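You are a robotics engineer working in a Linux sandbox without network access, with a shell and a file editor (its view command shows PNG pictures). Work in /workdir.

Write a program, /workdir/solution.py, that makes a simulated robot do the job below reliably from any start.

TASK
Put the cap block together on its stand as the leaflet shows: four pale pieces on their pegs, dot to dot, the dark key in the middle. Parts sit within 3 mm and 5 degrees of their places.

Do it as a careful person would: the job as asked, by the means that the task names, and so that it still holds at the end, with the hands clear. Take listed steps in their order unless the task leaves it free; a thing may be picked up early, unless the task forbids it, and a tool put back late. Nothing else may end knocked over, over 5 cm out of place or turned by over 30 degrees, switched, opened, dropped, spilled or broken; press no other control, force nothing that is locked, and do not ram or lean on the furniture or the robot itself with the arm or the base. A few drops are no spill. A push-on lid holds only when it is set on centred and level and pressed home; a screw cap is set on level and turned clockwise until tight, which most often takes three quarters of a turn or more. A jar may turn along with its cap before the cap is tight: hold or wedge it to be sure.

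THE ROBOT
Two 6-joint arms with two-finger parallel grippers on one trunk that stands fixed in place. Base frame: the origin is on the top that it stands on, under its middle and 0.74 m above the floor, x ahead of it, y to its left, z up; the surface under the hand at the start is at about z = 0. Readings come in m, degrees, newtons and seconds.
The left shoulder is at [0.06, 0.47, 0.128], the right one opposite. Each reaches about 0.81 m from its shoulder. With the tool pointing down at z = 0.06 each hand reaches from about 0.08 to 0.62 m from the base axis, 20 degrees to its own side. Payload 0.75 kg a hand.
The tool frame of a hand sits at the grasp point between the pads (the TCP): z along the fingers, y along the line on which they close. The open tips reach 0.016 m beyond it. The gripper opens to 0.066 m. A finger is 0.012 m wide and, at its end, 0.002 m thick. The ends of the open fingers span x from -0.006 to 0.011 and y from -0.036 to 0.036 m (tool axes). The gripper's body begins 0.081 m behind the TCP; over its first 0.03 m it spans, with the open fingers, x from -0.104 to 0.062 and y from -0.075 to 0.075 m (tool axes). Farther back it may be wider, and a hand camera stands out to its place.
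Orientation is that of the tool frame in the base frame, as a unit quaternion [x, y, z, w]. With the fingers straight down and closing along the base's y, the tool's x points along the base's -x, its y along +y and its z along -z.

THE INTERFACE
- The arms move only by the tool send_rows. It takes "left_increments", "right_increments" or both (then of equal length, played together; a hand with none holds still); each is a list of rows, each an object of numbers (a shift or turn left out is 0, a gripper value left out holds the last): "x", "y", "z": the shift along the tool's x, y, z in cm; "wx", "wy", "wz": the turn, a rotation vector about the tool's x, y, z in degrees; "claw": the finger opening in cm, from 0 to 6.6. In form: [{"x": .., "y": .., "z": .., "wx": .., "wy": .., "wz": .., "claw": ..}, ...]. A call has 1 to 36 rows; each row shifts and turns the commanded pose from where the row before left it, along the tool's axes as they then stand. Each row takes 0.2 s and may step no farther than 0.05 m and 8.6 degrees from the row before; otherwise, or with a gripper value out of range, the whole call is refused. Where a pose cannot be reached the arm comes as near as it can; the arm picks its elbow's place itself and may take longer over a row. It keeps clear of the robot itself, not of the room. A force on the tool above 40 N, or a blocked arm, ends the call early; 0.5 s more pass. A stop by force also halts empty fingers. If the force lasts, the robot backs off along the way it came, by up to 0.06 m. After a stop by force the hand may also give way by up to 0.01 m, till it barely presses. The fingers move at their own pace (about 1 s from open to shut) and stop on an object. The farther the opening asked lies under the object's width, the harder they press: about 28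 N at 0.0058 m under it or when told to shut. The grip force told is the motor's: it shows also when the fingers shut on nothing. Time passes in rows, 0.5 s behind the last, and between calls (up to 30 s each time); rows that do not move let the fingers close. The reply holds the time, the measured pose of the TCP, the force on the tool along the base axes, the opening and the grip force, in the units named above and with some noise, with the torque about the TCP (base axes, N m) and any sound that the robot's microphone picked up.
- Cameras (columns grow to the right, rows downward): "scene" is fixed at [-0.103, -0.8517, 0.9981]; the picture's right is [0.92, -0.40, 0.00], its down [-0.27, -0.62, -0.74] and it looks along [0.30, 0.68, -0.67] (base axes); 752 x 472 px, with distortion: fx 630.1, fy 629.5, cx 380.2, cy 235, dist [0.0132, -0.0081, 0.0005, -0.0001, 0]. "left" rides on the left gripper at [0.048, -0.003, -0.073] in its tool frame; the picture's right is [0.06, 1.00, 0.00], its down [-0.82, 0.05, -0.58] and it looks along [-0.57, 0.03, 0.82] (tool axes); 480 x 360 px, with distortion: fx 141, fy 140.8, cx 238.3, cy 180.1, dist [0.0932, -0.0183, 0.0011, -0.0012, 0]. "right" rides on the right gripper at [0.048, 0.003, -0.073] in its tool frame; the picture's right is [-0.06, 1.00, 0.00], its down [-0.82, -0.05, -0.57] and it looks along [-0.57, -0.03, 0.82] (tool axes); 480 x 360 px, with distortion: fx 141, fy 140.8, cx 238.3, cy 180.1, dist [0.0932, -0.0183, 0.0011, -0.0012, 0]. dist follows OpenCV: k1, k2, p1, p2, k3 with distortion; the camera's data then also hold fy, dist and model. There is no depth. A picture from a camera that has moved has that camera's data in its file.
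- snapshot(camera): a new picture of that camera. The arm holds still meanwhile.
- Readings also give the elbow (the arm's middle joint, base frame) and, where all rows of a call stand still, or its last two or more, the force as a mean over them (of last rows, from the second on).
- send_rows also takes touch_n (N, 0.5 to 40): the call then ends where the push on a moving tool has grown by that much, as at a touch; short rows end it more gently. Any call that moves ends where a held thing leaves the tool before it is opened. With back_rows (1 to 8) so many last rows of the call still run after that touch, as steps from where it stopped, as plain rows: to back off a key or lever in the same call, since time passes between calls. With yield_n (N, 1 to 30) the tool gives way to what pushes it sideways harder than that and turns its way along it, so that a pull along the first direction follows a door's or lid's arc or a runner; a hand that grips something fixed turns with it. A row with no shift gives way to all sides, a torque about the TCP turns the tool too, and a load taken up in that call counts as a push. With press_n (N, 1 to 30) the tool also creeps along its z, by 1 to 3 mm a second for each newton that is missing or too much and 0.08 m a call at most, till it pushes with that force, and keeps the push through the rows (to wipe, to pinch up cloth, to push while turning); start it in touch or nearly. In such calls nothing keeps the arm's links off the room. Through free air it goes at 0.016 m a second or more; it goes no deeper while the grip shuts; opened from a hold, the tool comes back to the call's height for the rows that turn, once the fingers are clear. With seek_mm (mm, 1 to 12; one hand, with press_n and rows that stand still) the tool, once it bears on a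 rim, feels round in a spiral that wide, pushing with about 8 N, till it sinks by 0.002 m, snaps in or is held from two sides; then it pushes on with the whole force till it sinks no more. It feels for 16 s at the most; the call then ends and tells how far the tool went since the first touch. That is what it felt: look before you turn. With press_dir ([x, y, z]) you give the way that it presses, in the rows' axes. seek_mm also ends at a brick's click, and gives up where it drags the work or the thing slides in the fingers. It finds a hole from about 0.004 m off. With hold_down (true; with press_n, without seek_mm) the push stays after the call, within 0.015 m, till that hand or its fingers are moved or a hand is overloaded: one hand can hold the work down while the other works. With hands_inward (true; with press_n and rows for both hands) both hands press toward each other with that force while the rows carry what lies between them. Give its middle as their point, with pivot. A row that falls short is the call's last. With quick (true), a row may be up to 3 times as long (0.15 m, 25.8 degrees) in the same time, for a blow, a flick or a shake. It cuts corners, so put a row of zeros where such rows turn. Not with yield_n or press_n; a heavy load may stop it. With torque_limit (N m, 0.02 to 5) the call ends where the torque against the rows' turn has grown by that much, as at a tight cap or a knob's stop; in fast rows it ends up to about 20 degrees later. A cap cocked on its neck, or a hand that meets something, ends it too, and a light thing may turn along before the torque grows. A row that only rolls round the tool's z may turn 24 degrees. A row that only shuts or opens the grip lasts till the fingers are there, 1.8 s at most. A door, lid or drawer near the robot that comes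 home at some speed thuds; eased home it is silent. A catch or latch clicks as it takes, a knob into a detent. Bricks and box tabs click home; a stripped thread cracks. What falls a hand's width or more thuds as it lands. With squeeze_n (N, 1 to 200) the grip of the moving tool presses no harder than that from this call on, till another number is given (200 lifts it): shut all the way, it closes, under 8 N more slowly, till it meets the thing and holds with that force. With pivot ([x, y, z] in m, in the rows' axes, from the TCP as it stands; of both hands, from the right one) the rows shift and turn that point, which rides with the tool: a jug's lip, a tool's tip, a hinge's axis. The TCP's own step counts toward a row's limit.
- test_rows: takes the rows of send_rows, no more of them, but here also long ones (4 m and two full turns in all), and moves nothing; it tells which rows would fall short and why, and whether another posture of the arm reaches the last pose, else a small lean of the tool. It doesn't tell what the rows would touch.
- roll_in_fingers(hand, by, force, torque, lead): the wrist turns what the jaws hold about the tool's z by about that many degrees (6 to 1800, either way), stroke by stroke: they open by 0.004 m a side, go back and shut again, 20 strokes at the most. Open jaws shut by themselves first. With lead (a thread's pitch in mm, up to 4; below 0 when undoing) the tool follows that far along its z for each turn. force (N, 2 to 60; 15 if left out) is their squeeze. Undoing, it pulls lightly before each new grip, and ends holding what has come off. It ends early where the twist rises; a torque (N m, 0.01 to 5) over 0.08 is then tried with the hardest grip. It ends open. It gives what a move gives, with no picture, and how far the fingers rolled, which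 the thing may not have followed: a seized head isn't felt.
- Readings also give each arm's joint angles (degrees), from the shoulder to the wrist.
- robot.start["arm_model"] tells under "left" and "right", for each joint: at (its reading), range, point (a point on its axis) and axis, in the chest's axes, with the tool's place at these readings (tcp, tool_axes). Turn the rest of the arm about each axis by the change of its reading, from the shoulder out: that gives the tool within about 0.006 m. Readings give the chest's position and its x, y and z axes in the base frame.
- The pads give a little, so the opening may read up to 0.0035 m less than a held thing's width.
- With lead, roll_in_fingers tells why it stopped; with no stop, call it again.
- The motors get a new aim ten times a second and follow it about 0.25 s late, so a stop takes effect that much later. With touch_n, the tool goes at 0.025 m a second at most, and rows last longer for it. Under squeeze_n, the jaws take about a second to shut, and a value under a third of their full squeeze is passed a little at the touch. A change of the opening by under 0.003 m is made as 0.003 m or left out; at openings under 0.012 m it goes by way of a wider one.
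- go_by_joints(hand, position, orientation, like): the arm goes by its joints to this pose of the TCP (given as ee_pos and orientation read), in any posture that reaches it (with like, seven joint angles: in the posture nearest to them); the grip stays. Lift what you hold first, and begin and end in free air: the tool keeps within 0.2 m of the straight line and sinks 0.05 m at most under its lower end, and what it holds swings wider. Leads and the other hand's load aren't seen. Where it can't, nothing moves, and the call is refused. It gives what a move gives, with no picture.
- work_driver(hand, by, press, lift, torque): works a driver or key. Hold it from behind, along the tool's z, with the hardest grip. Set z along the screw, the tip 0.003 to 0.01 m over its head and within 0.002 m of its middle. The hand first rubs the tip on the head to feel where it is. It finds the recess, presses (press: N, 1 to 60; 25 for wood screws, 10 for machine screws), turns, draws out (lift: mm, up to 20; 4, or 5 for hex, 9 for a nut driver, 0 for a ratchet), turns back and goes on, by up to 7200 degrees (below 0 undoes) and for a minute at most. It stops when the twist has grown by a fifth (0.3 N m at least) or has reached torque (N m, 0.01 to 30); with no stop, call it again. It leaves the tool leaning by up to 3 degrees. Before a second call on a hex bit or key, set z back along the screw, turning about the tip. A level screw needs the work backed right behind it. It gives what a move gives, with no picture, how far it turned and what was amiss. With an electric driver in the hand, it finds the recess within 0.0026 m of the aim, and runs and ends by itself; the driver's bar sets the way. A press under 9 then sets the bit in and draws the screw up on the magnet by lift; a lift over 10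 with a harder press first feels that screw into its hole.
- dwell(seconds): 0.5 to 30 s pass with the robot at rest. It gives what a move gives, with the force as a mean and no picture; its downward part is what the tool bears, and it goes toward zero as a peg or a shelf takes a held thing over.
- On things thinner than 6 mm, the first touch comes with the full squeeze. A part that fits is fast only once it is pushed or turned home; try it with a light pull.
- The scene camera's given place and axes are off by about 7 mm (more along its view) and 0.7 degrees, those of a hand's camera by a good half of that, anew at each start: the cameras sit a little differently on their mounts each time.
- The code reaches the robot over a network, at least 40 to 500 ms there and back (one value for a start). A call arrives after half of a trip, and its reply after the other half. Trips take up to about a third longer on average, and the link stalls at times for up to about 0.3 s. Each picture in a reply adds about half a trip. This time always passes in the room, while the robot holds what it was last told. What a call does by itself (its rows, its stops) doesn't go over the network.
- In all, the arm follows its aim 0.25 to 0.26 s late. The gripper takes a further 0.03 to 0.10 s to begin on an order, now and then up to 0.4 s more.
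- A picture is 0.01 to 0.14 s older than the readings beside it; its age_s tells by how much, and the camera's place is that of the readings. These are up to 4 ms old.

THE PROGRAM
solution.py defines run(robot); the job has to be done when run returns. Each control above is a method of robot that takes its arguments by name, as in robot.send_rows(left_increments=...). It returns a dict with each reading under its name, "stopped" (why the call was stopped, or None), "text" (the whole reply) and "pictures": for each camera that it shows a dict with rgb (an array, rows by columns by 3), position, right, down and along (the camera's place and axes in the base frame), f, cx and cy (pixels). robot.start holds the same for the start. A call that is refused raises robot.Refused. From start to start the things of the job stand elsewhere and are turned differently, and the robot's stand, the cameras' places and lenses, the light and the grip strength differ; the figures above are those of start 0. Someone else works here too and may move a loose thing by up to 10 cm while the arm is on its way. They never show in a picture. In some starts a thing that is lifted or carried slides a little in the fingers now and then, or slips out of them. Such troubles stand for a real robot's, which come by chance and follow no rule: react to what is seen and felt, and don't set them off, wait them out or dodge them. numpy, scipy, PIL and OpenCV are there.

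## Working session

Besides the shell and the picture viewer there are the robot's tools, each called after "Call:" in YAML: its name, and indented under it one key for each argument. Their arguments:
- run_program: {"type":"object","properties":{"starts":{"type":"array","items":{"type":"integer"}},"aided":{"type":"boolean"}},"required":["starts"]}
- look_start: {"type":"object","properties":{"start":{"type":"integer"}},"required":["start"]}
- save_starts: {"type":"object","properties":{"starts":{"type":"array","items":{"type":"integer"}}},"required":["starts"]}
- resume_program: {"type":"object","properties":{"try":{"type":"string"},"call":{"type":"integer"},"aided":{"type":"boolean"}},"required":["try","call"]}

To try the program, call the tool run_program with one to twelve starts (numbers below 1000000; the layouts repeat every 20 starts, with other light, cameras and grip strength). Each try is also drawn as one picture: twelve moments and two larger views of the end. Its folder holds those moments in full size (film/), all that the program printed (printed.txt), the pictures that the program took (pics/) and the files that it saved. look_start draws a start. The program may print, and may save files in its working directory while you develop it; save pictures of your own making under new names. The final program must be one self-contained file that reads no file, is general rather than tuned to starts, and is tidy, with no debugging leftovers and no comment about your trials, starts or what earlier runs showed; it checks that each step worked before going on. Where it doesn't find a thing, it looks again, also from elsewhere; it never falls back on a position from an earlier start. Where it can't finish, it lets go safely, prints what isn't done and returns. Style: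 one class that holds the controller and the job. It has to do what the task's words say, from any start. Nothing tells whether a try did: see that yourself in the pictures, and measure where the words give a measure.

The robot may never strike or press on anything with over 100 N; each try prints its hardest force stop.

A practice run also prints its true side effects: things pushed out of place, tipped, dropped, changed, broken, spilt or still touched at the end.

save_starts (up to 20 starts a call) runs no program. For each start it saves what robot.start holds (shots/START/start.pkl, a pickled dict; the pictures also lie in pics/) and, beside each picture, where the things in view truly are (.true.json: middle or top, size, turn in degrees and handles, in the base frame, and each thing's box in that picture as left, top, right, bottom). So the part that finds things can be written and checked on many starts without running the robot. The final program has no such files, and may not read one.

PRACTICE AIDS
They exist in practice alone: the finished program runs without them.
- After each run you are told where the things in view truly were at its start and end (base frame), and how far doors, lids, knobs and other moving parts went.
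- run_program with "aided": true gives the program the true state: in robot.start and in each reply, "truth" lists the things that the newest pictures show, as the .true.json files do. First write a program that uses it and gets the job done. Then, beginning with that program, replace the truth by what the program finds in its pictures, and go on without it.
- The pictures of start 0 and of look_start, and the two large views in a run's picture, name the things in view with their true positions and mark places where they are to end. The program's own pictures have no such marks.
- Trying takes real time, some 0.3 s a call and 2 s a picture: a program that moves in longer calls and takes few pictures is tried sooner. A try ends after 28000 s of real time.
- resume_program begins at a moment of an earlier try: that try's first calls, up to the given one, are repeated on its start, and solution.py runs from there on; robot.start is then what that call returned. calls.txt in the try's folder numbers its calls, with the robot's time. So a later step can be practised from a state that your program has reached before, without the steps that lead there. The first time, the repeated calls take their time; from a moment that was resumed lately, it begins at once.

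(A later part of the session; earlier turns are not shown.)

```bash
cd /workdir; cat src/b_vision.py
```

```text
class CapBlockJob:
    """The estimator, the arms' controller and the job."""

    def __init__(self, robot):
        self.robot = robot
        self.shapes = make_shapes()
        self.random = np.random.default_rng(0)
        self.reply, self.joints = robot.start, {}
        self.command, self.sag, self.heading = {}, {}, {}
        self.value = {"scene camera": camera_pose(robot.start["pictures"]["scene"])}
        self.parent = {name: None for name in STATES}
        self.covariance = np.zeros((6 * len(STATES),) * 2)
        self.loosen("scene camera", spread(0.7, 8))
        self.mount, self.doubted, self.working = {}, set(), None
        self.key_evidence, self.leaflet = 0.0, None
        self.setbacks = Counter()
        self.body = body_points()
        self.mast = solid(np.r_[ring(0.055, 0.055), ring(0.055, 0.055, 0.1), ring(0.05, 0.05, 0.6) - (0.15, 0, 0)])
        for hand in SIDE:
            tool = self.read_tool(hand)
            self.joints[hand] = arm_joints(hand, tool)
            self.mount[hand] = invert(tool) @ camera_pose(robot.start["pictures"][hand])
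            self.value.update({hand: np.zeros(6), hand + " base": pose(), hand + " camera": self.mount[hand]})
            self.parent[hand + " camera"] = hand
            self.loosen(hand, np.diag((np.array([1, 0.6, 0.8, 4, 3, 3]) * DEG) ** 2))
            self.loosen(hand + " base", spread(0.4, np.array([6, 6, 2])))
            self.loosen(hand + " camera", spread(0.4, 4))

    # ---- What is believed -------------------------------------------------------------------

    def read_tool(self, hand):
        return pose(Rotation.from_quat(self.reply[hand + "_orientation"]).as_matrix(), self.reply[hand + "_ee_pos"])

    def opening(self, hand):
        return self.reply[hand + "_grip_width"]

    def pivot(self, name):
        """The point of a frame about which its uncertainty turns."""
        if name.endswith("base"):
            return np.array([0.06, 0.47 * SIDE[name.split()[0]], 0.0])
        return self.shapes[name].centre if name in THINGS else np.zeros(3)

    def frame(self, name):
        """A frame's pose in the base frame, and its twist for a unit of each filter state."""
        if name is None:
            return pose(), np.zeros((6, len(self.covariance)))
        if name in SIDE:
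            above, twists = self.frame(name + " base")
            tool, twists[:, SLOT[name]] = arm_frames(name, self.joints[name] + self.value[name])
            return above @ tool, twists
        above, twists = self.frame(self.parent[name])
        place, axes = above @ self.value[name], above[:3, :3]
        lever = np.cross(apply(place, self.pivot(name)), axes.T).T
        twists[:, SLOT[name]] = np.block([[axes, np.zeros((3, 3))], [lever, axes]])
        return place, twists

    def where(self, name):
        return self.frame(name)[0]

    def known(self):
        return [name for name in THINGS if name in self.value]

    def held(self, hand):
        return next((name for name in PIECES if self.parent[name] == hand), None)

    def loosen(self, name, variance):
        self.covariance = self.covariance.copy()
        self.covariance[SLOT[name], SLOT[name]] += variance

    def assume(self, name, parent, place, variance):
        """Forgets what was known of a thing and starts anew from this pose."""
        self.parent[name], self.value[name] = parent, place
        keep = np.ones(len(self.covariance))
        keep[SLOT[name]] = 0
        self.covariance = self.covariance * np.outer(keep, keep)
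        self.loosen(name, variance)

    def attach(self, name, parent):
        """Lets a thing ride with another frame from now on."""
        place, twists = self.frame(name)
        above, carried = self.frame(parent)
        self.parent[name], self.value[name] = parent, invert(above) @ place
        change = np.eye(len(self.covariance))
        change[SLOT[name]] = np.linalg.solve(self.frame(name)[1][:, SLOT[name]], twists - carried)
        self.covariance = change @ self.covariance @ change.T

    def belief(self):
        return dict(self.value), dict(self.parent), self.covariance

    def restore(self, belief):
        self.value, self.parent, self.covariance = dict(belief[0]), dict(belief[1]), belief[2]

    def correct(self, values, state):
        """Sets the believed values to these, corrected by a filter state."""
        for name, value in values.items():
            step = state[SLOT[name]]
            if name in SIDE:
                self.value[name] = value + step
            else:
                self.value[name] = shift(*step[3:]) @ about(apply(value, self.pivot(name)), step[:3]) @ value

    # ---- Seeing -----------------------------------------------------------------------------

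    def take_view(self, camera):
        picture = self.robot.snapshot(camera=camera)["pictures"][camera]
        view = make_view(camera, picture)
        if camera in SIDE:
            joints = arm_joints(camera, camera_pose(picture) @ invert(self.mount[camera]))
            self.joints[camera] = joints
            self.loosen(camera, np.eye(6) * (0.03 * DEG) ** 2)
            tips = apply(invert(self.value[camera + " camera"]),
                         [(0.008, s * self.opening(camera) / 2, 0.016) for s in (-1, 1)])
            for tip, out in zip(to_pixels(view, tips[:, :2] / tips[:, 2:]), (-1, 1)):
                finger = tip + np.array([(0, 0), (300, 0), (300, 250), (75, 250)]) * (out, 1)
                cv2.fillPoly(view.covered, [np.int32(finger)], 1)
            view.covered = cv2.dilate(view.covered, np.ones((17, 17)))
        return view

    def in_sight(self, view, name, points, pixels, on_outline):
        """Which of a thing's points no finger hides, and no other thing hides or blends with."""
        free = sample(view.covered, pixels)[:, 0] == 0
        if view.camera in SIDE:
            across = apply(invert(self.where(view.camera)), points)[:, 1]
            free |= np.abs(across) < self.opening(view.camera) / 2 + 0.004
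        eye = self.where(view.camera + " camera")[:3, 3]
        for other in set(self.known()) - {name}:
            inward, shape = invert(self.where(other)), self.shapes[other]
            blends = on_outline and shape.paint == self.shapes[name].paint
            depth = entry_depth(shape.planes, apply(inward, eye), apply(inward, points), 0.002 if blends else -0.001)
            free &= depth > (1e6 if blends else 1)
        return free

    def visible_dots(self, view, name):
        """A thing's dots that face the camera, each with its pixel and its radius in pixels."""
        place, result = self.where(name), []
        local = invert(self.where(view.camera + " camera")) @ place
        for mark in self.shapes[name].dots:
            centre = apply(local, mark.centre)
            if centre[2] > 0.02 and local[:3, :3] @ mark.normal @ unit(centre) < -0.35:
                pixel = to_pixels(view, centre[None, :2] / centre[2])
                inside = np.all((pixel > 2) & (pixel < np.array(view.covered.shape[::-1]) - 3))
                if inside and self.in_sight(view, name, apply(place, mark.centre[None]), pixel, False)[0]:
                    result.append((mark, pixel, mark.radius * view.f / centre[2]))
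        return result

    def traced(self, name):
        """The corners whose outline shows: of the seated key, only its top with the dark joints round it."""
        shape = self.shapes[name]
        return shape.mouth if name == "key" and self.parent[name] == "stand" else shape.corners

    def match(self, view, name, limit):
        """Compares a thing's outline with the picture: misses in pixels, their noise and their gradients."""
        shape = self.shapes[name]
        (camera, camera_twists), (place, twists) = self.frame(view.camera + " camera"), self.frame(name)
        twists, local, mask = twists - camera_twists, invert(camera) @ place, view.masks[shape.paint]
        parts = [(self.traced(name), mask, True)]
        if limit <= 4:
            parts += [(mark.corners, 1 - mask, False) for mark, _, size in self.visible_dots(view, name) if size > 4]
        result = SimpleNamespace(misses=[], noise=[], gradients=[], tested=0, hits=0, seen=0.0, reach=0.0)
        for corners, mask, on_outline in parts:
            line = outline(view, apply(local, corners))
            if line is None or not line.inside.any():
                continue
            points, depth = apply(camera, line.points), line.points[:, 2]
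            usable = line.inside & self.in_sight(view, name, points, line.pixels, on_outline)
            if shape.paint == "dark":
                usable &= sample(view.balanced, line.pixels - 2 * line.outward)[:, 0].max(1) > 26
            if not usable.any():
                continue
            push = np.c_[line.normals, -(line.normals * line.rays).sum(1)] * (line.scale / depth)[:, None]
            push = push @ camera[:3, :3].T
            gradients = np.c_[np.cross(points, push), push] @ twists
            doubt = np.sqrt(((gradients[usable] @ self.covariance) * gradients[usable]).sum(1).mean())
            reach = min(limit, max(3.0, 3 * doubt))
            misses, found = find_edges(view, mask, line.pixels, line.outward, reach)
            misses += 0.12 if shape.paint == "dark" else -0.1
            found &= usable & (sample(view.covered, line.pixels + line.outward * misses[:, None])[:, 0]
                               <= sample(view.covered, line.pixels)[:, 0])
            noise = np.hypot(max(0.4, (reach - 2) / 3), 0.0002 * line.scale / depth)
            result.misses.append(misses[found])
            result.noise.append(noise[found])
            result.gradients.append(gradients[found])
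            if on_outline:
                result.tested, result.seen, result.reach = usable.sum(), usable.mean(), reach
                result.hits = (found & (np.abs(misses) < 2.5 * noise)).sum()
        result.share = result.hits / max(result.tested, 1)
        return result

    def fit(self, view, names, state=None):
        """Corrects the belief by a picture, from coarse to fine, and tells how well each thing matched."""
        values, identity = dict(self.value), np.eye(len(self.covariance))
        state = np.zeros(len(identity)) if state is None else state
        limit, fine_rounds, covariance = 40.0, 0, self.covariance
        while True:
            self.correct(values, state)
            matches = {name: self.match(view, name, limit) for name in names}
            if fine_rounds == 2 or not any(m.misses for m in matches.values()):
                self.covariance = (covariance + covariance.T) / 2
                return matches
            misses, noise, gradients = (np.concatenate(sum((getattr(m, key) for m in matches.values()), []))
                                        for key in ("misses", "noise", "gradients"))
            wanted = misses + gradients @ state
            for _ in range(4):
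                weighted = gradients.T / (noise ** 2 + (wanted - gradients @ state) ** 2)
                covariance = np.linalg.solve(identity + self.covariance @ weighted @ gradients, self.covariance)
                state = covariance @ weighted @ wanted
            fine_rounds += limit <= 3
            limit = max(3.0, 0.72 * max(m.reach for m in matches.values()))

    def fit_widely(self, view, names, tries):
        """Fits from several starting points within the uncertainty, until all the things match."""
        before, best = self.belief(), None
        for attempt in range(tries):
            state = self.random.multivariate_normal(np.zeros(len(before[2])), before[2], check_valid="ignore")
            self.restore(before)
            matches = self.fit(view, names, state * (attempt > 0))
            hits, tested = (sum(getattr(m, key) for m in matches.values()) for key in ("hits", "tested"))
            if best is None or hits > best[0]:
                best = hits, self.belief(), matches
            if hits >= 0.7 * tested:
                break
        self.restore(best[1])
        return best[2]

    def guesses(self, view, name, stances):
        """Poses in these stances at which a thing would explain an unclaimed patch of its paint, best first."""
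        shape, camera = self.shapes[name], self.where(view.camera + " camera")
        inward, unknown = invert(camera), view.covered.copy()
        for other in set(self.known()) - self.doubted - {name}:
            line = outline(view, apply(inward @ self.where(other), self.traced(other)))
            if line and (self.shapes[other].paint == shape.paint or self.parent[other] in SIDE):
                cv2.fillPoly(unknown, [np.int32(line.pixels + 2 * line.outward)], 1)
        image = np.where(unknown > 0, np.float32(0.5), view.masks[shape.paint])
        patches = cv2.morphologyEx(np.uint8(image == 1), cv2.MORPH_OPEN, np.ones((3, 3)))
        _, _, boxes, middles = cv2.connectedComponentsWithStats(patches)
        found = []
        for pixel, stance, yaw in product(middles[1:][boxes[1:, 4] > 50], stances, np.arange(0, 360, 15) * DEG):
            for last in (False, True):
                ray = camera[:3, :3] @ to_ray(view, pixel)
                x, y, _ = camera[:3, 3] + ray * (apply(stance, shape.centre)[2] - camera[2, 3]) / min(ray[2], -1e-6)
                place = pose(turn(z=yaw), (x, y, 0)) @ stance
                line = -0.1 < x < 0.7 and abs(y) < 0.6 and outline(view, apply(inward @ place, shape.corners))
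                if not line:
                    break
                score, move = slide(image, line.pixels)
                pixel = pixel + move
                if score < 0.35:
                    break
                if last:
                    found.append((score, place))
        return [place for _, place in sorted(found, key=lambda item: -item[0])]

    def hypotheses(self, view, name):
        """Where a thing may be, as (parent, pose, variance, how odd that would be), the likeliest kinds first."""
        shape, anyhow = self.shapes[name], spread(15, 15)
        upright = self.guesses(view, name, [shape.upright])
        yield from ((None, place, on_table(10, 12), 0.0) for place in upright[:10])
        if name == "stand" or name not in self.value or "stand" not in self.value:
            return
        stand = self.where("stand")
        yield "stand", pose(), spread(0.3, 0.5), 0.0
        fallen = self.guesses(view, name, shape.fallen)
        yield from ((None, place, on_table(10, 12), 0.05) for place in fallen[:12])
        raised = self.guesses(view, name, [shift(z=STAND_TOP + 0.01) @ s for s in [shape.upright] + shape.fallen])
        raised = [place for place in raised if np.linalg.norm((apply(place, shape.centre) - stand[:3, 3])[:2]) < 0.13]
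        stuck = [stand @ shift(z=height) for height in (PEG_TOP, 0.05, HEIGHT)]
        yield from ((None, place, anyhow, 0.15) for place in upright[:4] + fallen[:8] + raised[:6] + stuck)

    def search(self, view, name):
        """Looks for a thing all over the picture; the belief changes only if it is found."""
        before, best, lost = self.belief(), (0, None, 0), name in self.value
        for parent, place, variance, oddity in self.hypotheses(view, name):
            if oddity and best[2] > 0.93:
                break
            self.assume(name, parent, place, variance)
            match = self.fit(view, [name])[name]
            right = [colour_name(sample(view.balanced, pixel)[0, 0]) == mark.colour
                     for mark, pixel, _ in self.visible_dots(view, name)]
            identified = np.mean(right) > 0.6 if right else lost or name == "key"
            shown = match.tested >= 30 if parent else match.seen > 0.45
            possible = parent or name == "stand" or self.room(name, self.where(name)) > -0.01
            score = (3 * match.share - 2 - oddity) * match.tested
            if identified and shown and possible and match.share > 0.7 + oddity and score > best[0]:
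                best = score, self.belief(), match.share * (oddity == 0)
            self.restore(before)
        if best[1]:
            self.restore(best[1])
            self.doubted.discard(name)
            self.key_evidence *= name != "key"
        return bool(best[1])

    def refit(self, view, name):
        """Fits a piece that matches poorly both as it was and as if shifted; tells whether either holds."""
        before, held = self.belief(), self.parent[name] in SIDE
        best, belief = self.fit(view, [name])[name], self.belief()
        for scale in (1, 3) if held else (1,) if best.seen > 0.3 else ():
            self.restore(before)
            self.loosen(name, spread(4 * scale, 4 * scale) if self.parent[name] else on_table(4, 5))
            shifted = self.fit_widely(view, [name], 8 if self.parent[name] else 1)[name]
            if shifted.share > max(best.share + 0.12, 0.65) and shifted.hits > best.hits:
                best, belief = shifted, self.belief()
            if best.share > 0.75:
                break
        self.restore(belief if best.share > 0.55 else before)
        return best.share > 0.55

    def weigh_key(self, view):
        """Weighs which way round the key is, from the slight slope of its top."""
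        before, place = self.belief(), self.value["key"]
        places, costs = (place, place @ about(self.shapes["key"].centre, np.pi * UP)), []
        for guess in places:
            self.assume("key", None, guess, on_table(1, 1))
            match = self.fit(view, ["key"])["key"]
            costs.append(np.log1p((np.concatenate(match.misses + [[1.0]]) / 0.4) ** 2).mean() * match.tested)
            self.restore(before)
        self.key_evidence += costs[1] - costs[0]
        if self.key_evidence < 0:
            self.value["key"], self.key_evidence = places[1], -self.key_evidence

    def observe(self, camera):
        """Takes a picture and updates the belief; returns the things that it confirms."""
        view = self.view = self.take_view(camera)
        if camera in SIDE and self.held(camera):
            self.loosen(self.held(camera), spread(0.2, 0.2))
        before, names = self.belief(), [name for name in self.known() if name not in self.doubted]
        uncalibrated = camera in SIDE and np.diag(self.covariance)[SLOT[camera]].max() > (2 * DEG) ** 2
        matches = self.fit_widely(view, names, 12 if uncalibrated else 1)
        shown = [name for name in names if matches[name].tested >= 15]
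        suspects = [name for name in shown if matches[name].share < (0.5 if name == "stand" else 0.85)]
        if suspects:
            self.restore(before)
            self.fit(view, [name for name in names if name not in suspects])
        strays = [name for name in suspects if name == "stand" or not self.refit(view, name)]
        confirmed = set(shown) - set(strays)
        if camera in SIDE and not uncalibrated:
            self.doubted |= {name for name in strays if name != "stand" and self.parent[name] is None
                             and matches[name].seen > 0.4}
        for name in THINGS:
            if (name in self.doubted or name not in self.value) and self.search(view, name):
                confirmed.add(name)
        if camera in SIDE and "key" in confirmed and self.parent["key"] is None and tilt(self.value["key"]) < DEG:
            self.weigh_key(view)
        return confirmed
```

```bash
cd /workdir; cat src/c_motion.py
```

```text
    # ---- Moving -----------------------------------------------------------------------------

    def solve(self, hand, tool):
        """The joint readings at which the tool truly has this pose."""
        return arm_joints(hand, invert(self.value[hand + " base"]) @ tool) - self.value[hand]

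    def tool_at(self, hand, joints):
        return self.value[hand + " base"] @ arm_frames(hand, joints + self.value[hand])[0]

    def take_reply(self, hand, reply):
        self.reply = reply
        joints = arm_joints(hand, self.read_tool(hand))
        self.loosen(hand, np.eye(6) * (0.06 * DEG) ** 2 * np.abs(joints - self.joints[hand]).max())
        self.joints[hand] = joints

    def command_joints(self, hand, joints):
        """Sends the arm to these joint readings outright, which also makes its commanded pose known."""
        self.sag[hand] = SAG
        self.heading[hand] = np.clip((joints - self.joints[hand]) / DEG, -1, 1)
        self.command[hand] = tool = arm_frames(hand, joints + SAG)[0]
        self.take_reply(hand, self.robot.go_by_joints(
            hand=hand, position=tool[:3, 3].tolist(), orientation=Rotation.from_matrix(tool[:3, :3]).as_quat().tolist(),
            like=np.insert(joints / DEG, 2, 0).tolist()))

    def send(self, hand, rows, **options):
        """Plays rows; tells whether they ran to their end."""
        for first in range(0, len(rows), 36):
            self.take_reply(hand, self.robot.send_rows(**{hand + "_increments": rows[first:first + 36]}, **options))
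            if self.reply["stopped"]:
                self.command_joints(hand, self.joints[hand])
                return False
        return True

    def path(self, hand, stops, stride):
        """Joint readings along these stops, about a stride apart, easing in and out."""
        stops = np.array([start + (end - start) * share for start, end in zip(stops, stops[1:])
                          for share in (0, 0.25, 0.5, 0.75)] + [stops[-1]])
        tools = [arm_frames(hand, joints)[0] for joints in stops]
        steps = np.maximum([sweep(*pair) for pair in zip(tools, tools[1:])], 0.2 * np.abs(np.diff(stops, axis=0)).max(1))
        along = np.r_[0, np.cumsum(steps + 1e-9)]
        eased = along[-1] * (1 - np.cos(np.linspace(0, np.pi, int(along[-1] / stride) + 2)[1:])) / 2
        return np.array([np.interp(eased, along, angles) for angles in stops.T]).T

    def drive(self, hand, stops, stride=0.02, touching=False):
        """Moves through these joint readings, making up for each joint's sag and friction."""
        rows, last = [], self.joints[hand]
        for joints in self.path(hand, [last] + stops, stride):
            self.heading[hand] = np.clip(self.heading[hand] + (joints - last) / (0.06 * DEG), -1, 1)
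            command = arm_frames(hand, joints + self.sag[hand] + self.heading[hand] * FRICTION)[0]
            rows += rows_between(self.command[hand], command)
            self.command[hand], last = command, joints
        if not self.send(hand, rows + [{}] * 2):
            return False
        if not touching:
            lag = arm_joints(hand, self.command[hand]) - self.joints[hand] - self.heading[hand] * FRICTION
            self.sag[hand] = np.clip(0.3 * self.sag[hand] + 0.7 * lag, SAG - DEG, SAG + DEG)
        return True

    def slide_to(self, hand, tool, touching=False):
        """A short, slow, straight move of the tool."""
        here = self.where(hand)
        count = int(gap(here, tool)[0] / 0.04) + 1
        stops = [self.solve(hand, shift(*(here - tool)[:3, 3] * i / count) @ tool) for i in reversed(range(count))]
        return self.drive(hand, stops, 0.008, touching)

    def settle(self, hand, tool, tolerance):
        """Corrects the tool's pose until it is within tolerance; height and angles matter less."""
        for _ in range(4):
            here = self.where(hand)
            miss = (here - tool)[:3, 3] * (1, 1, 0.4)
            if max(np.linalg.norm(miss), 0.07 * gap(here, tool)[1]) < tolerance:
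                return True
            if not self.slide_to(hand, tool):
                break
        return False

    def set_fingers(self, hand, opening):
        self.send(hand, [{"claw": 100 * opening}, {}, {}])

    # ---- Planning ---------------------------------------------------------------------------

    def obstacles(self, ignoring=None, built=()):
        """Solids in the way, each with the pose that takes points into its frame; some pieces as if built in."""
        result = [(pose(), self.mast)]
        if self.leaflet is not None:
            result.append((invert(self.leaflet), solid(LEAFLET, [(-0.265, 0, 0.134)])))
        for name in set(self.known()) - self.doubted - {ignoring}:
            if name in built:
                result.append((invert(self.where("stand")), self.shapes[name].planes - (0, 0, 0, 0.004)))
            elif self.parent[name] not in SIDE:
                shape = self.shapes[name]
                result.append((invert(self.where(name)), shape.bulk if name == "stand" else shape.planes))
        return result

    def clearance(self, points, obstacles):
        return min(distance(planes, apply(inward, points)).min() for inward, planes in obstacles)

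    def headroom(self, points, obstacles):
        """The clearance from the table as well."""
        return min(self.clearance(points, obstacles), points[:, 2].min())

    def room(self, name, place):
        return self.headroom(apply(place, self.shapes[name].skin), self.obstacles(name))

    def stretch_to(self, hand, tool):
        """Joint readings for a tool position, leaning the tool outward as far as the reach needs; or None."""
        outward = unit((tool[:3, 3] - self.pivot(hand + " base")) * (1, 1, 0))
        for lean in np.arange(0, 36, 4) * DEG:
            joints = self.solve(hand, about(tool[:3, 3], lean * np.cross(outward, UP)) @ tool)
            if reachable(joints):
                return joints
        return None

    def route(self, hand, end):
        """Stops on a clear way to these joint readings, or None. A load is kept low, an empty hand high."""
        start, load, obstacles = self.joints[hand], self.held(hand), self.obstacles()
        points = np.r_[finger_points(self.opening(hand)), self.body]
        if load:
            points = np.r_[points, apply(self.value[load], self.shapes[load].skin)]
        sure = len(self.known()) == len(THINGS) and not self.doubted
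        level = 0.025 if sure and load else HEIGHT + 0.025 if sure else HEIGHT + STAND_TOP + 0.025
        direct = [self.tool_at(hand, joints) for joints in np.linspace(start, end, 11)]
        count = int(sum(map(sweep, direct, direct[1:])) / LATTICE) + 1
        direct = [self.tool_at(hand, joints) for joints in np.linspace(start, end, count + 1)]
        first, last = (0, 0, 0), (count, 0, 0)
        rooms = {node: self.headroom(apply(direct[node[0]], points), obstacles) for node in (first, last)}

        @lru_cache(None)
        def visit(node):
            """The joint readings at a node (along, outward, up), and the cost of a step through it."""
            tool = direct[node[0]]
            outward = unit((tool[:3, 3] - self.pivot(hand + " base")) * (1, 1, 0))
            joints = self.stretch_to(hand, shift(*LATTICE * (node[1] * outward + node[2] * UP)) @ tool)
            if joints is None:
                return None, np.inf
            placed = apply(self.tool_at(hand, joints), points)
            room, above = self.headroom(placed, obstacles), placed[:, 2].min() - level
            needed = min(0.018, *(free - 0.003 + 0.003 * np.linalg.norm(np.subtract(node, at))
                                  for at, free in rooms.items()))
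            cost = 1 + (max(0.032 - room, 0) / 0.008) ** 2 + max(-200 * above, 15 * above * bool(load))
            return joints, cost if room > needed else np.inf

        queue, came_from = [(0.0, 0.0, first, None)], {}
        while queue and last not in came_from and len(came_from) < 2500 and rooms[last] > -0.002:
            _, cost, node, previous = heapq.heappop(queue)
            if node in came_from:
                continue
            came_from[node] = previous
            for step in product((0, 1), (-1, 0, 1), (-1, 0, 1)):
                onward = tuple(a + b for a, b in zip(node, step))
                if onward[0] <= count and onward not in came_from and visit(onward)[1] < np.inf:
                    total = cost + visit(onward)[1] * np.linalg.norm(step)
                    heapq.heappush(queue, (total + 1.5 * np.linalg.norm(np.subtract(onward, last)), total, onward, node))
        if last not in came_from:
            return None
        stops, node = [end], came_from[last]
        while node != first:
            stops, node = [visit(node)[0]] + stops, came_from[node]
        return stops

    def travel(self, hand, tool):
        """Takes the tool through free air to this pose, with the other arm out of the way."""
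        if self.working not in (None, hand):
            self.park(self.working)
        self.working, end = hand, self.solve(hand, tool)
        stops = reachable(end) and self.route(hand, end)
        return bool(stops) and self.drive(hand, stops)

    def parking(self, hand):
        return pose(DOWN, (0.28, 0.47 * SIDE[hand], 0.3))

    def park(self, hand):
        if not any(self.travel(hand, self.parking(hand)) for _ in range(3)):
            raise RuntimeError(f"the {hand} arm doesn't get out of the way")
        self.working = None

    def look_at(self, hand, point, reach, lean=10, slant=0, roll=0):
        """Takes a picture of a point from about this far; returns the things that it confirms."""
        offset, points = np.asarray(point) - self.pivot(hand + " base"), np.r_[finger_points(OPEN), self.body]
        for more in range(0, 45, 5):
            axes = (turn(z=np.arctan2(offset[1], offset[0])) @ turn(y=-(lean + more) * DEG)
                    @ turn(x=slant * DEG) @ DOWN @ turn(z=roll * DEG))
            tool = pose(axes, point) @ shift(-0.03, 0, 0.073 - reach)
            if reachable(self.solve(hand, tool)) and self.headroom(apply(tool, points), self.obstacles()) > 0.025:
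                return self.observe(hand) if self.travel(hand, tool) else set()
        return set()

    def hover(self, name, place, tool):
        """The tool drawn back from a piece until its tips are above it."""
        top = apply(place, self.shapes[name].corners)[:, 2].max()
        return tool @ shift(z=min((top + 0.028 - apply(tool, (0, 0, 0.016))[2]) / tool[2, 2], -0.02))

    def release_height(self, name, grip):
        """How far above its place a piece is let go: the fingers can't follow the key into its slot."""
        return max(HEIGHT + 0.002 - apply(grip, finger_points(OPEN))[:, 2].min(), 0) if name == "key" else 0.0

    def ease(self, hand, tools):
        """How easily an arm goes through these tool poses; -inf if it can't."""
        joints = np.array([self.solve(hand, tool) for tool in tools])
        if not reachable(joints) or np.abs(np.diff(joints, axis=0)).max() > 60 * DEG:
            return -np.inf
        stretch = max(45 - joints[:, 2].min() / DEG, 0)
        return -np.arccos(-tools[0][2, 2]) - (stretch / 20) ** 2 - 0.05 * abs(joints[0, 5])

    def rate(self, hand, name, grip, place, obstacles, least=0.001):
        """How well a hand can take or leave a piece at a place (None: in the block); -inf if it can't."""
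        lift = (0, 0, 0.03)
        if place is None:
            lift = np.subtract(STAGING[name], (0, 0, self.release_height(name, grip)))
            place = self.where("stand") @ shift(z=self.release_height(name, grip))
        tool = place @ grip
        if tool[2, 2] > -0.5:
            return -np.inf
        hover = self.hover(name, place, tool)
        ease = self.ease(hand, [tool, hover, shift(*lift) @ tool])
        if ease == -np.inf:
            return ease
        points = np.r_[finger_points(OPEN), self.body]
        room = min([self.headroom(apply(tool + (hover - tool) * share, points), obstacles) for share in (0, 0.3, 0.6, 1)]
                   + [distance(self.shapes[name].planes, apply(grip, self.body)).min()])
        return ease + 150 * min(room, 0.014) if room > least else -np.inf

    def options(self, name, place, among=None, built=()):
        """Ratings of the hands and grips that suit a piece at a place, best first."""
        obstacles, grips = self.obstacles(name, built), self.shapes[name].grips
        ratings = [(self.rate(hand, name, grips[index][0], place, obstacles) - grips[index][1]
                    - self.setbacks[name, hand, index], (hand, index))
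                   for hand, index in among or product(SIDE, range(len(grips)))]
        return {option: rating for rating, option in sorted(ratings, reverse=True) if rating > -np.inf}

    def free_spots(self, name, near):
        """Upright poses on the table with room all round, those nearest to a point first."""
        shape, obstacles = self.shapes[name], self.obstacles(name)
        grid = product(np.arange(0.1, 0.45, 0.04), np.arange(-0.32, 0.33, 0.04))
        for (x, y), yaw in product(sorted(grid, key=lambda xy: np.hypot(*(xy - near[:2]))), range(0, 360, 45)):
            spot = pose(turn(z=yaw * DEG), (x, y, 0)) @ shape.upright
            if self.clearance(apply(spot, shape.skin), obstacles) > 0.035:
                yield spot

    def plan_carry(self, name, aside):
        """The hand, grip and goal for a piece's next move; the goal is a spot on the table if no grip does it all."""
        takes, puts = self.options(name, self.where(name)), self.options(name, None)
        choices = [(takes[option] + puts[option], option, None) for option in takes if option in puts and not aside]
        if takes and puts and not choices:
            for spot in self.free_spots(name, self.where("stand")[:3, 3]):
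                leaves = self.options(name, spot, list(takes)[:16])
                retakes = leaves and self.options(name, spot, list(puts)[:8])
                if retakes:
                    onward = max(retakes[option] + puts[option] for option in retakes)
                    choices.append(max((takes[o] + leaves[o] + onward, o, spot) for o in leaves))
                if len(choices) >= 25:
                    break
        if not choices:
            return None
        _, (hand, index), spot = max(choices, key=lambda choice: choice[0])
        return SimpleNamespace(hand=hand, index=index, grip=self.shapes[name].grips[index][0], spot=spot)

    def plan_stroke(self, name, place, strokes, opening):
        """The best hand and stroke out of these, each a list of tool poses; None if none is clear and in reach."""
        obstacles, points, choices = self.obstacles(name), np.r_[finger_points(opening), self.body], []
        for hand, tools in product(SIDE, strokes):
            poses = [self.hover(name, place, tools[0])] + tools + [tools[-1] @ shift(z=-0.04)]
            rating = self.ease(hand, poses)
            room = rating > -np.inf and min(self.headroom(apply(tool, points), obstacles) for tool in poses)
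            if room > 0.003:
                choices.append((rating + 150 * min(room, 0.014), hand, tools))
        if not choices:
            return None
        _, hand, tools = max(choices, key=lambda choice: choice[0])
        return SimpleNamespace(hand=hand, opening=opening, tools=[invert(place) @ tool for tool in tools])

    def plan_righting(self, name, place):
        """A stroke that rolls a fallen piece onto its foot by its upper edge, as a book is pulled from a shelf."""
        shape, obstacles, inverted = self.shapes[name], self.obstacles(name), tilt(place) > 150 * DEG
        if tilt(place) < 60 * DEG or apply(place, shape.corners)[:, 2].min() > 0.004:
            return None
        foot = np.array([1.0, 0, 0]) if inverted else -UP
        ahead = unit(place[:3, :3] @ foot * (1, 1, 0))
        axis = np.cross(UP, ahead)
        across = place[:3, :3].T @ axis
        top = unit(np.cross(foot, across))
        edge = shape.corners[(shape.corners @ (top + foot)).argmax()]
        touch = edge - 0.006 * foot + across * (across @ (shape.centre - edge))
        rolled, tips = place, [apply(place, touch + 0.008 * top)]
        while (rolled[:3, :3] @ foot)[2] > -np.cos(14 * DEG):
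            if self.clearance(apply(rolled, shape.skin), obstacles) < 0.002 or len(tips) > 30:
                return None
            tips.append(apply(rolled, touch - 0.003 * top) - 0.003 * UP)
            corners = apply(rolled, shape.corners)
            rolled = about(corners[(corners @ (UP - 0.04 * ahead)).argmin()], 5 * DEG * axis) @ rolled
        strokes = [[pose(turn(*lean * DEG * axis) @ np.c_[ahead, axis, UP] @ DOWN @ turn(z=roll * DEG), tip)
                    @ shift(z=-0.016) for tip in tips] for lean, roll in product((15, 25, 35), (90, -90))]
        return self.plan_stroke(name, place, strokes, 0.0)

    def plan_push(self, name):
        """A stroke that slides a piece to where it can be gripped or righted, or else off the stand."""
        shape, place, obstacles = self.shapes[name], self.where(name), self.obstacles(name)
        skin, middle, fingers = apply(place, shape.skin), self.middle(name), finger_points(PUSH_OPENING)
        propped = skin[:, 2].min() > 0.004 or self.clearance(skin, obstacles) < -0.002
        for length, ahead in product((0.04, 0.07, 0.1, 0.14, 0.18), ring(1, 1, count=24)):
            goal, axis = shift(*length * ahead) @ place, np.cross(UP, ahead)
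            rooms = [self.clearance(skin + ahead * step, obstacles) for step in np.arange(0, length + 0.001, 0.01)]
            if min(rooms) < min(rooms[0] - 0.003, 0.004) or rooms[-1] < 0.015:
                continue
            strokes = []
            for lean, roll in product((20, 35, 5), (0, 180)):
                axes = turn(*-lean * DEG * axis) @ np.c_[ahead, axis, UP] @ DOWN @ turn(z=roll * DEG)
                tool = pose(axes, (*middle[:2], max(skin[:, 2].min(), 0) + 0.026))
                while distance(shape.planes, apply(invert(place) @ tool, fingers)).min() < 0.008:
                    tool = shift(*-0.003 * ahead) @ tool
                strokes.append([shift(*ahead * step) @ tool for step in np.arange(0, length + 0.011, 0.01)])
            stroke = self.plan_stroke(name, place, strokes, PUSH_OPENING)
            if stroke and (propped or self.plan_righting(name, goal) or self.options(name, goal)):
                return stroke
        return None
```

```bash
cd /workdir; cat src/d_job.py; cat dev/dbg.py
```

```text
    # ---- The job ----------------------------------------------------------------------------

    def middle(self, name):
        return apply(self.where(name), self.shapes[name].centre)

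    def nearer_hand(self, point):
        return "left" if point[1] > 0 else "right"

    def misfit(self, name):
        """How far any corner of a piece is from its place in the block."""
        corners = self.shapes[name].skin
        return np.linalg.norm(apply(invert(self.where("stand")) @ self.where(name), corners) - corners, axis=1).max()

    def seated(self, name):
        return name not in self.doubted and self.parent[name] == "stand" and self.misfit(name) < 0.003

    def look_round(self, name, wanted):
        """Looks at a thing from several sides; tells whether it is confirmed that often."""
        hand = self.nearer_hand(self.middle(name))
        for view in VIEWS:
            wanted -= name in self.look_at(hand, self.middle(name), *view)
            if wanted == 0 or name in self.doubted:
                break
        return wanted == 0

    def find(self, name):
        """Sweeps the table with the cameras until a thing is seen, and seen again from other sides."""
        last = self.middle(name) * (1, 1, 0) + 0.05 * UP if name in self.value else np.array([0.3, 0.0, 0.05])
        points = [np.array((x, y, 0.05)) for x, y in product((0.1, 0.24, 0.38, 0.5), (-0.3, -0.1, 0.1, 0.3))]
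        points.sort(key=lambda point: (self.nearer_hand(point) != self.working, np.linalg.norm(point - last)))
        for reach, roll in ((0.27, 0), (0.22, 90), (0.22, -90)):
            for point in [last] + points:
                if (name in self.look_at(self.nearer_hand(point), point, reach, 0, 0, roll)
                        and (name == "stand" or self.look_round(name, 2))):
                    return
            if self.working:
                self.park(self.working)
            if name in self.observe("scene") and self.look_round(name, 2):
                return
        raise RuntimeError(f"the {name} is not to be seen")

    def survey(self):
        """Finds everything, and calibrates each arm by looking at the stand from several sides."""
        for hand in sorted(SIDE, key=lambda hand: -abs(self.reply[hand + "_ee_pos"][1])):
            self.set_fingers(hand, OPEN)
            self.command_joints(hand, self.solve(hand, self.parking(hand)))
        self.observe("scene")
        scene = self.view
        self.leaflet = find_leaflet(scene, self.where("scene camera"))
        if "stand" not in self.value:
            self.find("stand")
        for hand in SIDE:
            shown = (view for view in VIEWS if "stand" in self.look_at(hand, self.middle("stand"), *view))
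            if len(list(islice(shown, 5))) < 3:
                raise RuntimeError(f"the {hand} hand's camera doesn't show the stand")
        self.leaflet = find_leaflet(scene, self.where("scene camera"))

    def still_holds(self, hand, name):
        """Whether the piece is still between the fingers; if not, the hand opens and draws back."""
        if self.parent[name] != hand:
            return False
        if self.opening(hand) > 0.04 and self.reply[hand + "_grasp_force"] > 5:
            return True
        self.attach(name, None)
        self.doubted.add(name)
        self.set_fingers(hand, OPEN)
        self.draw_back(hand, 0.06)
        return False

    def draw_back(self, hand, length):
        """Draws the tool straight back, as far as the reach allows."""
        for tool in (self.where(hand) @ shift(z=-back) for back in np.arange(length, 0, -0.01)):
            if reachable(self.solve(hand, tool)):
                self.slide_to(hand, tool)
                return

    def lift(self, hand, name):
        """Lifts a gripped piece, easing it away first from anything on the table that it stands close to."""
        tool, obstacles = self.where(hand), self.obstacles(name)
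        points = np.r_[apply(self.where(name), self.shapes[name].skin), apply(tool, finger_points(self.opening(hand)))]
        aside = max(np.r_[np.zeros((1, 3)), ring(0.012, 0.012, count=12)],
                    key=lambda step: min(self.clearance(points + step, obstacles), 0.008))
        if aside.any() and points[:, 2].min() < 0.02:
            tool = shift(*aside) @ tool
            self.slide_to(hand, shift(z=0.006) @ tool, touching=True)
        if self.still_holds(hand, name):
            self.slide_to(hand, shift(z=0.03) @ tool)

    def come_down(self, hand, name, grip, shares):
        """Nears a tool pose on a piece in stages, looking at each; backs off if the piece isn't as expected."""
        expected = self.where(name)
        hover = self.hover(name, expected, expected @ grip)
        if not self.travel(hand, hover):
            return False
        for share in shares + (None,):
            if name not in self.observe(hand):
                self.doubted.add(name)
                break
            tool = self.where(name) @ grip
            length, angle = gap(tool, expected @ grip)
            if length > 0.012 or angle > 8 * DEG:
                break
            if share is None:
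                return True
            tool = tool + (self.hover(name, self.where(name), tool) - tool) * share
            self.settle(hand, tool, 0.002)
            if gap(self.where(hand), tool)[0] > 0.006:
                break
        self.slide_to(hand, hover)
        return False

    def pick(self, hand, name, grip):
        if not self.come_down(hand, name, grip, (0.75, 0.4, 0.0)):
            return False
        self.set_fingers(hand, 0)
        self.attach(name, hand)
        self.loosen(name, spread(2, 2))
        if self.still_holds(hand, name):
            self.observe(hand)
            self.lift(hand, name)
        return self.check_load(hand, name)

    def check_load(self, hand, name):
        """Whether the piece is felt and seen in the hand."""
        return self.still_holds(hand, name) and any(name in self.observe(hand) for _ in range(2))

    def tool_for(self, name, place):
        """The tool pose that brings the held piece to a place."""
        return place @ invert(self.value[name])

    def bring(self, hand, name, place):
        """Carries the held piece through free air to a place."""
        for _ in range(3):
            arrived = self.travel(hand, self.tool_for(name, place))
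            if not self.check_load(hand, name):
                return False
            if arrived:
                return True
        return False

    def in_block(self, name):
        """Where the foot of a piece is, in the stand's frame."""
        foot = self.shapes[name].centre * (1, 1, 0)
        return apply(invert(self.where("stand")) @ self.where(name), foot) - foot

    def align(self, hand, name, offset, tolerance):
        """Holds a piece at an offset from its place in the block, checked by pictures."""
        for _ in range(3):
            if self.rate(hand, name, invert(self.value[name]), None, self.obstacles(name), -0.003) == -np.inf:
                return False
            self.settle(hand, self.tool_for(name, self.where("stand") @ offset), tolerance)
            if not self.check_load(hand, name):
                return False
            miss = (self.where(hand) - self.tool_for(name, self.where("stand") @ offset))[:3, 3] * (1, 1, 0.4)
            if np.linalg.norm(miss) < 1.5 * tolerance:
                break
        return np.linalg.norm(miss) < 0.004

    def press_to(self, hand, name, offset):
        """Moves a held piece toward an offset from its place, in touch or not; returns the height it gets to."""
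        self.slide_to(hand, self.tool_for(name, self.where("stand") @ offset), touching=True)
        return self.in_block(name)[2]

    def feel_in(self, hand, name):
        """Rubs a piece round on whatever it bears on until it sinks; returns the height it gets to."""
        down = self.read_tool(hand)[2, :3] * -1
        if self.send(hand, [{}] * 3, press_n=8, seek_mm=4, press_dir=down.tolist()):
            self.command_joints(hand, self.joints[hand])
        return self.in_block(name)[2]

    def insert(self, hand, name):
        """Brings a held piece from its staging place onto its pegs, or into its slot."""
        outward = unit(np.array(STAGING[name]) * (1, 1, 0))
        mouth = HEIGHT if name == "key" else PEG_TOP
        above, near, within = (shift(*out * outward[:2], mouth + up)
                               for out, up in ((0.005, 0.015), (0.001, 0.006), (0.0005, -0.009)))
        for _ in range(4):
            if not (self.align(hand, name, above, 0.002) and self.align(hand, name, near, 0.0012)):
                return False
            height, end = self.press_to(hand, name, within), self.release_height(name, invert(self.value[name]))
            if height > mouth - 0.003 and self.check_load(hand, name):
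                height = self.feel_in(hand, name)
            for push in (0.001, 0.005, 0.01, 0.016):
                if end + 0.0015 < height < mouth - 0.003 and self.still_holds(hand, name):
                    height = self.press_to(hand, name, shift(z=end - push))
            if not self.check_load(hand, name):
                return False
            if self.in_block(name)[2] < end + 0.0025:
                return True
            self.press_to(hand, name, shift(z=mouth + 0.015))
        return False

    def let_go(self, hand, name, parent):
        """Opens the hand and draws it back, leaving the piece in the block or on the table."""
        self.drive(hand, [self.joints[hand]], touching=True)
        tool, place = self.where(hand), self.where(name)
        self.set_fingers(hand, OPEN)
        if parent:
            self.assume(name, parent, pose(), spread(0.3, 0.5))
        else:
            self.assume(name, None, pose(turn(z=turn_vector(place)[2]), place[:3, 3] * (1, 1, 0)), on_table(2, 2))
        self.draw_back(hand, gap(tool, self.hover(name, place, tool))[0])
        if name not in self.observe(hand):
            self.doubted.add(name)

    def set_on_table(self, hand, name, spots):
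        """Stands the held piece on the first of these spots that it can be brought to."""
        obstacles = self.obstacles(name)
        suited = (spot for spot in spots if self.parent[name] == hand
                  and self.rate(hand, name, invert(self.value[name]), spot, obstacles) > -np.inf)
        for spot in islice(suited, 4):
            if self.travel(hand, self.tool_for(name, shift(z=0.03) @ spot)):
                self.check_load(hand, name)
                for height in (0.008, -0.004):
                    if self.still_holds(hand, name):
                        self.slide_to(hand, self.tool_for(name, shift(z=height) @ spot), touching=height < 0)
                if self.still_holds(hand, name):
                    self.let_go(hand, name, None)
            self.still_holds(hand, name)
        if self.parent[name] == hand:
            raise RuntimeError(f"there is nowhere to set the {name} down")

    def carry(self, name, aside=False):
        """Takes a piece into the block or, if need be, to a better spot; tells whether there was a way to try."""
        plan = self.plan_carry(name, aside)
        if plan is None:
            return False
        hand = plan.hand
        self.setbacks[name, hand, plan.index] += 0.15
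        if (self.pick(hand, name, plan.grip) and plan.spot is None
                and self.bring(hand, name, self.where("stand") @ shift(*STAGING[name])) and self.insert(hand, name)):
            self.let_go(hand, name, "stand")
        elif self.held(hand):
            planned = [] if plan.spot is None else [plan.spot]
            self.set_on_table(hand, name, chain(planned, self.free_spots(name, self.middle(name))))
        return True

    def nudge(self, name):
        """Rights or slides a piece that can't be gripped; tells whether there was a way to try."""
        plan = self.plan_righting(name, self.where(name)) or self.plan_push(name)
        if plan is None:
            return False
        hand = plan.hand
        if self.come_down(hand, name, plan.tools[0], (1.0,)):
            tools = [self.where(name) @ tool for tool in plan.tools]
            self.set_fingers(hand, plan.opening)
            if self.settle(hand, tools[0], 0.002) or gap(self.where(hand), tools[0])[0] < 0.004:
                self.drive(hand, [self.solve(hand, tool) for tool in tools[1:]], 0.003, touching=True)
            self.draw_back(hand, 0.07)
            self.set_fingers(hand, OPEN)
            self.doubted.add(name)
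        return True

    def advance(self, name):
        """One move toward building a piece in. Pieces that the block would shut in are set aside first."""
        later = sorted(PIECES[PIECES.index(name) + 1:], key=lambda other: np.linalg.norm(self.in_block(other)))
        near = [other for other in later if not self.seated(other)
                and np.linalg.norm(self.middle(other) - self.middle("stand")) < 0.22]
        shut_in = (other for other in near
                   if not self.options(other, self.where(other), built=PIECES[:PIECES.index(other)]))
        if not (any(self.carry(other, aside=True) for other in shut_in) or self.carry(name) or self.nudge(name)
                or any(self.carry(other, aside=True) for other in self.random.permutation(later).tolist())):
            raise RuntimeError(f"there is no way to take hold of the {name}")

    def press_key(self):
        """Presses the key home with the shut fingertips; tells whether it is felt to be flush."""
        stand, tips = self.where("stand"), finger_points(0)
        strokes = []
        for heading, lean in product(ring(1, 1, count=8), (0, 12, 24)):
            axis = np.cross(UP, heading)
            axes = turn(*lean * DEG * axis) @ np.c_[heading, axis, UP] @ DOWN
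            lowest = axes @ tips[(tips @ axes[2]).argmin()]
            strokes.append([pose(axes, apply(stand, (0, 0, HEIGHT + 0.012)) - lowest)])
        plan = self.plan_stroke("key", stand, strokes, 0.0)
        if not (plan and self.come_down(plan.hand, "key", plan.tools[0], ())):
            return False
        self.set_fingers(plan.hand, 0)
        for depth in (0, 0.017, 0.024):
            self.slide_to(plan.hand, self.where("stand") @ shift(z=-depth) @ plan.tools[0], touching=depth > 0)
            height = apply(invert(self.where("stand")) @ self.where(plan.hand), tips)[:, 2].min() - HEIGHT
            if height < 0.0015:
                break
        self.draw_back(plan.hand, 0.04)
        self.set_fingers(plan.hand, OPEN)
        if abs(height) > 0.0028:
            self.doubted.add("key")
        return "key" not in self.doubted

    def inspect(self):
        """Whether every piece is seen in its place."""
        unseen = set(PIECES)
        for hand, view in product(sorted(SIDE, key=lambda hand: hand != self.working), VIEWS):
            unseen -= self.look_at(hand, self.middle("stand") + 0.04 * UP, *view)
            if not unseen:
                break
        self.doubted |= unseen
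        return all(map(self.seated, PIECES))

    def build(self):
        self.survey()
        for _ in range(MOVES):
            missing = [name for name in PIECES if name in self.doubted or name not in self.value]
            if missing:
                self.find(missing[0])
            elif not all(map(self.seated, PIECES)):
                self.advance(next(name for name in PIECES if not self.seated(name)))
            elif self.press_key() and self.inspect():
                return
        raise RuntimeError("the block doesn't come together")

    def withdraw(self):
        """Sets down whatever is still held, and parks the arm."""
        hand = self.working
        if hand and self.held(hand):
            name = self.held(hand)
            self.set_on_table(hand, name, self.free_spots(name, self.middle(name)))
        if hand:
            self.park(hand)

    def run(self):
        for step in (self.build, self.withdraw):
            try:
                step()
            except (RuntimeError, self.robot.Refused) as trouble:
                print(f"Not done: {trouble}.")
        loose = [name for name in PIECES if name not in self.value or not self.seated(name)]
        print("Not in the block: " + ", ".join(loose) + "." if loose else "The cap block is together.")


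def run(robot):
    CapBlockJob(robot).run()


# ================= development logging =================
import pickle, time, traceback
np.set_printoptions(precision=2, suppress=True, linewidth=220)
_LOG = []
def _wrap(method, post=None, pre=None):
    orig = getattr(CapBlockJob, method)
    def f(self, *a, **k):
        if pre: pre(self, *a, **k)
        r = orig(self, *a, **k)
        if post: post(self, r, *a, **k)
        return r
    setattr(CapBlockJob, method, f)
def _rel(self, n):
    R = invert(self.where('stand')) @ self.where(n)
    return f"{n} blk {self.in_block(n)*1000} {turn_vector(R)/DEG}"
def _drive(self, r, hand, stops, stride=0.02, touching=False):
    T = self.tool_at(hand, stops[-1]); H = self.where(hand); n = self.held(hand)
    _LOG.append(dict(kind='drive', hand=hand, goal=stops[-1], q=self.joints[hand], cmd=arm_joints(hand, self.command[hand]), heading=self.heading[hand].copy(), touching=touching, load=n, stride=stride))
    print(f"  #{self._n} t{self.reply['time_s']:.0f} drive {hand[0]} {'T' if touching else ' '} at {H[:3,3]*1000} miss {(H-T)[:3,3]*1000} {turn_vector(H@invert(T))/DEG} F{np.array(self.reply[hand+'_wrist_force']).round()}", '' if r else 'STOPPED', _rel(self, n) if n and self.misfit(n) < 0.13 else '')
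def _reply(self, r, hand, reply):
    self._n += 1
    if reply['stopped']: print('  STOP', reply['stopped'][:110])
    for l in reply['text'].split('\n'):
        if not l.startswith(('left', 'right', 'chest', 'time_s', 'stopped', 'stops so far')): print('  TEXT', l[:200])
    for k in reply:
        if 'sound' in k or 'heard' in k: print('  SOUND', reply[k])
def _view_pre(self, camera):
    self._n += 1; self._pre = dict(kind='view', n=self._n, camera=camera, belief=self.belief(), doubted=set(self.doubted), joints=dict(self.joints), mount=self.mount, reply={k: v for k, v in self.reply.items() if k != 'pictures'}); self._m = None
def _fitw(self, r, view, names, tries):
    if self._m is None: self._m = r
def _obs(self, r, camera):
    self._pre['after'] = self.belief(); self._pre['doubted_after'] = set(self.doubted); self._pre['leaflet'] = self.leaflet; _LOG.append(self._pre)
    n = self.held(camera) if camera in SIDE else None
    print(f" #{self._n} see {camera}", {k[:2]: f'{m.hits}/{m.tested}' for k, m in self._m.items() if m.tested}, sorted(k[:2] for k in r), ('DOUBT', self.doubted) if self.doubted else '',
          (f"grip {invert(self.value[n])[:3,3]*1000} {turn_vector(invert(self.value[n])[:3,:3]@self._grip[:3,:3].T)/DEG} w{self.opening(camera)} " + (_rel(self, n) if self.misfit(n) < 0.13 else '')) if n else '')
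def _plan(self, r, name, aside):
    if r: self._grip = r.grip
    print('PLAN', name, 'ASIDE' if aside else '', self.middle(name)*1000, r and (r.hand, 'toolz', r.grip[:3, 2], 'toolx', r.grip[:3, 0], 'at', r.grip[:3, 3]*1000, r.spot is not None and (r.spot[:3, 3], turn_vector(r.spot)/DEG)))
def _search(self, r, view, name):
    if r: print('  found', name, self.middle(name)*1000, turn_vector(self.where(name))/DEG, 'up', self.where(name)[2,:3], self.parent[name], 'free' if self.covariance[SLOT[name],SLOT[name]][0,0] > 1e-6 else '')
def _refit(self, r, view, name):
    m = self.match(view, name, 3)
    print('  refit', name, r, m.hits, m.tested)
_wrap('drive', _drive); _wrap('take_reply', _reply); _wrap('take_view', pre=_view_pre); _wrap('fit_widely', _fitw); _wrap('observe', _obs)
_wrap('plan_carry', _plan); _wrap('search', _search); _wrap('refit', _refit)
_wrap('set_fingers', lambda s, r, h, o: print(f"  #{s._n} fingers", h, o, s.opening(h), s.reply[h+'_grasp_force']))
_wrap('let_go', lambda s, r, h, n, p: print('LETGO', _rel(s, n), 'misfit', round(s.misfit(n)*1000, 2)))
_wrap('pick', lambda s, r, h, n, g: print('PICK', n, r))
_wrap('insert', lambda s, r, h, n: print('INSERT', n, r))
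_wrap('feel_in', lambda s, r, h, n: print(f'  #{s._n} FEEL t', s.reply['time_s'], _rel(s, n)))
_wrap('weigh_key', lambda s, r, v: print('  keyev', round(s.key_evidence, 1), round(turn_vector(s.where('key'))[2]/DEG)))
_wrap('press_key', lambda s, r: print('PRESSKEY', r))
_wrap('inspect', lambda s, r: print('INSPECT', r))
_wrap('plan_push', lambda s, r, n: print('PLANPUSH', n, r and (r.hand, (s.where(n)@r.tools[0])[:3,3]*1000, (s.where(n)@r.tools[-1])[:3,3]*1000)))
_wrap('nudge', pre=lambda s, n: print('NUDGE', n, s.middle(n)*1000, s.where(n)[2,:3]))
_wrap('find', pre=lambda s, n: print('FIND', n))
_wrap('route', lambda s, r, h, e: print('  NO ROUTE' if r is None else f'  route {len(r)} top {max(s.tool_at(h, j)[2, 3] for j in r):.3f}', f'cpu {time.process_time()-s._t:.1f}'), pre=lambda s, *a: setattr(s, '_t', time.process_time()))
CapBlockJob._n = 0
def run(robot):
    job = CapBlockJob(robot); t = time.process_time()
    try:
        job.run()
    except Exception:
        print(traceback.format_exc())
    for n in PIECES:
        if n in job.value and 'stand' in job.value: print('END', _rel(job, n))
    if 'stand' in job.value: print('END stand', job.where('stand')[:3, 3]*1000, turn_vector(job.where('stand'))/DEG, 'cpu', round(time.process_time()-t), 'calls', job._n)
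    pickle.dump(_LOG, open('log.pkl', 'wb'))
```

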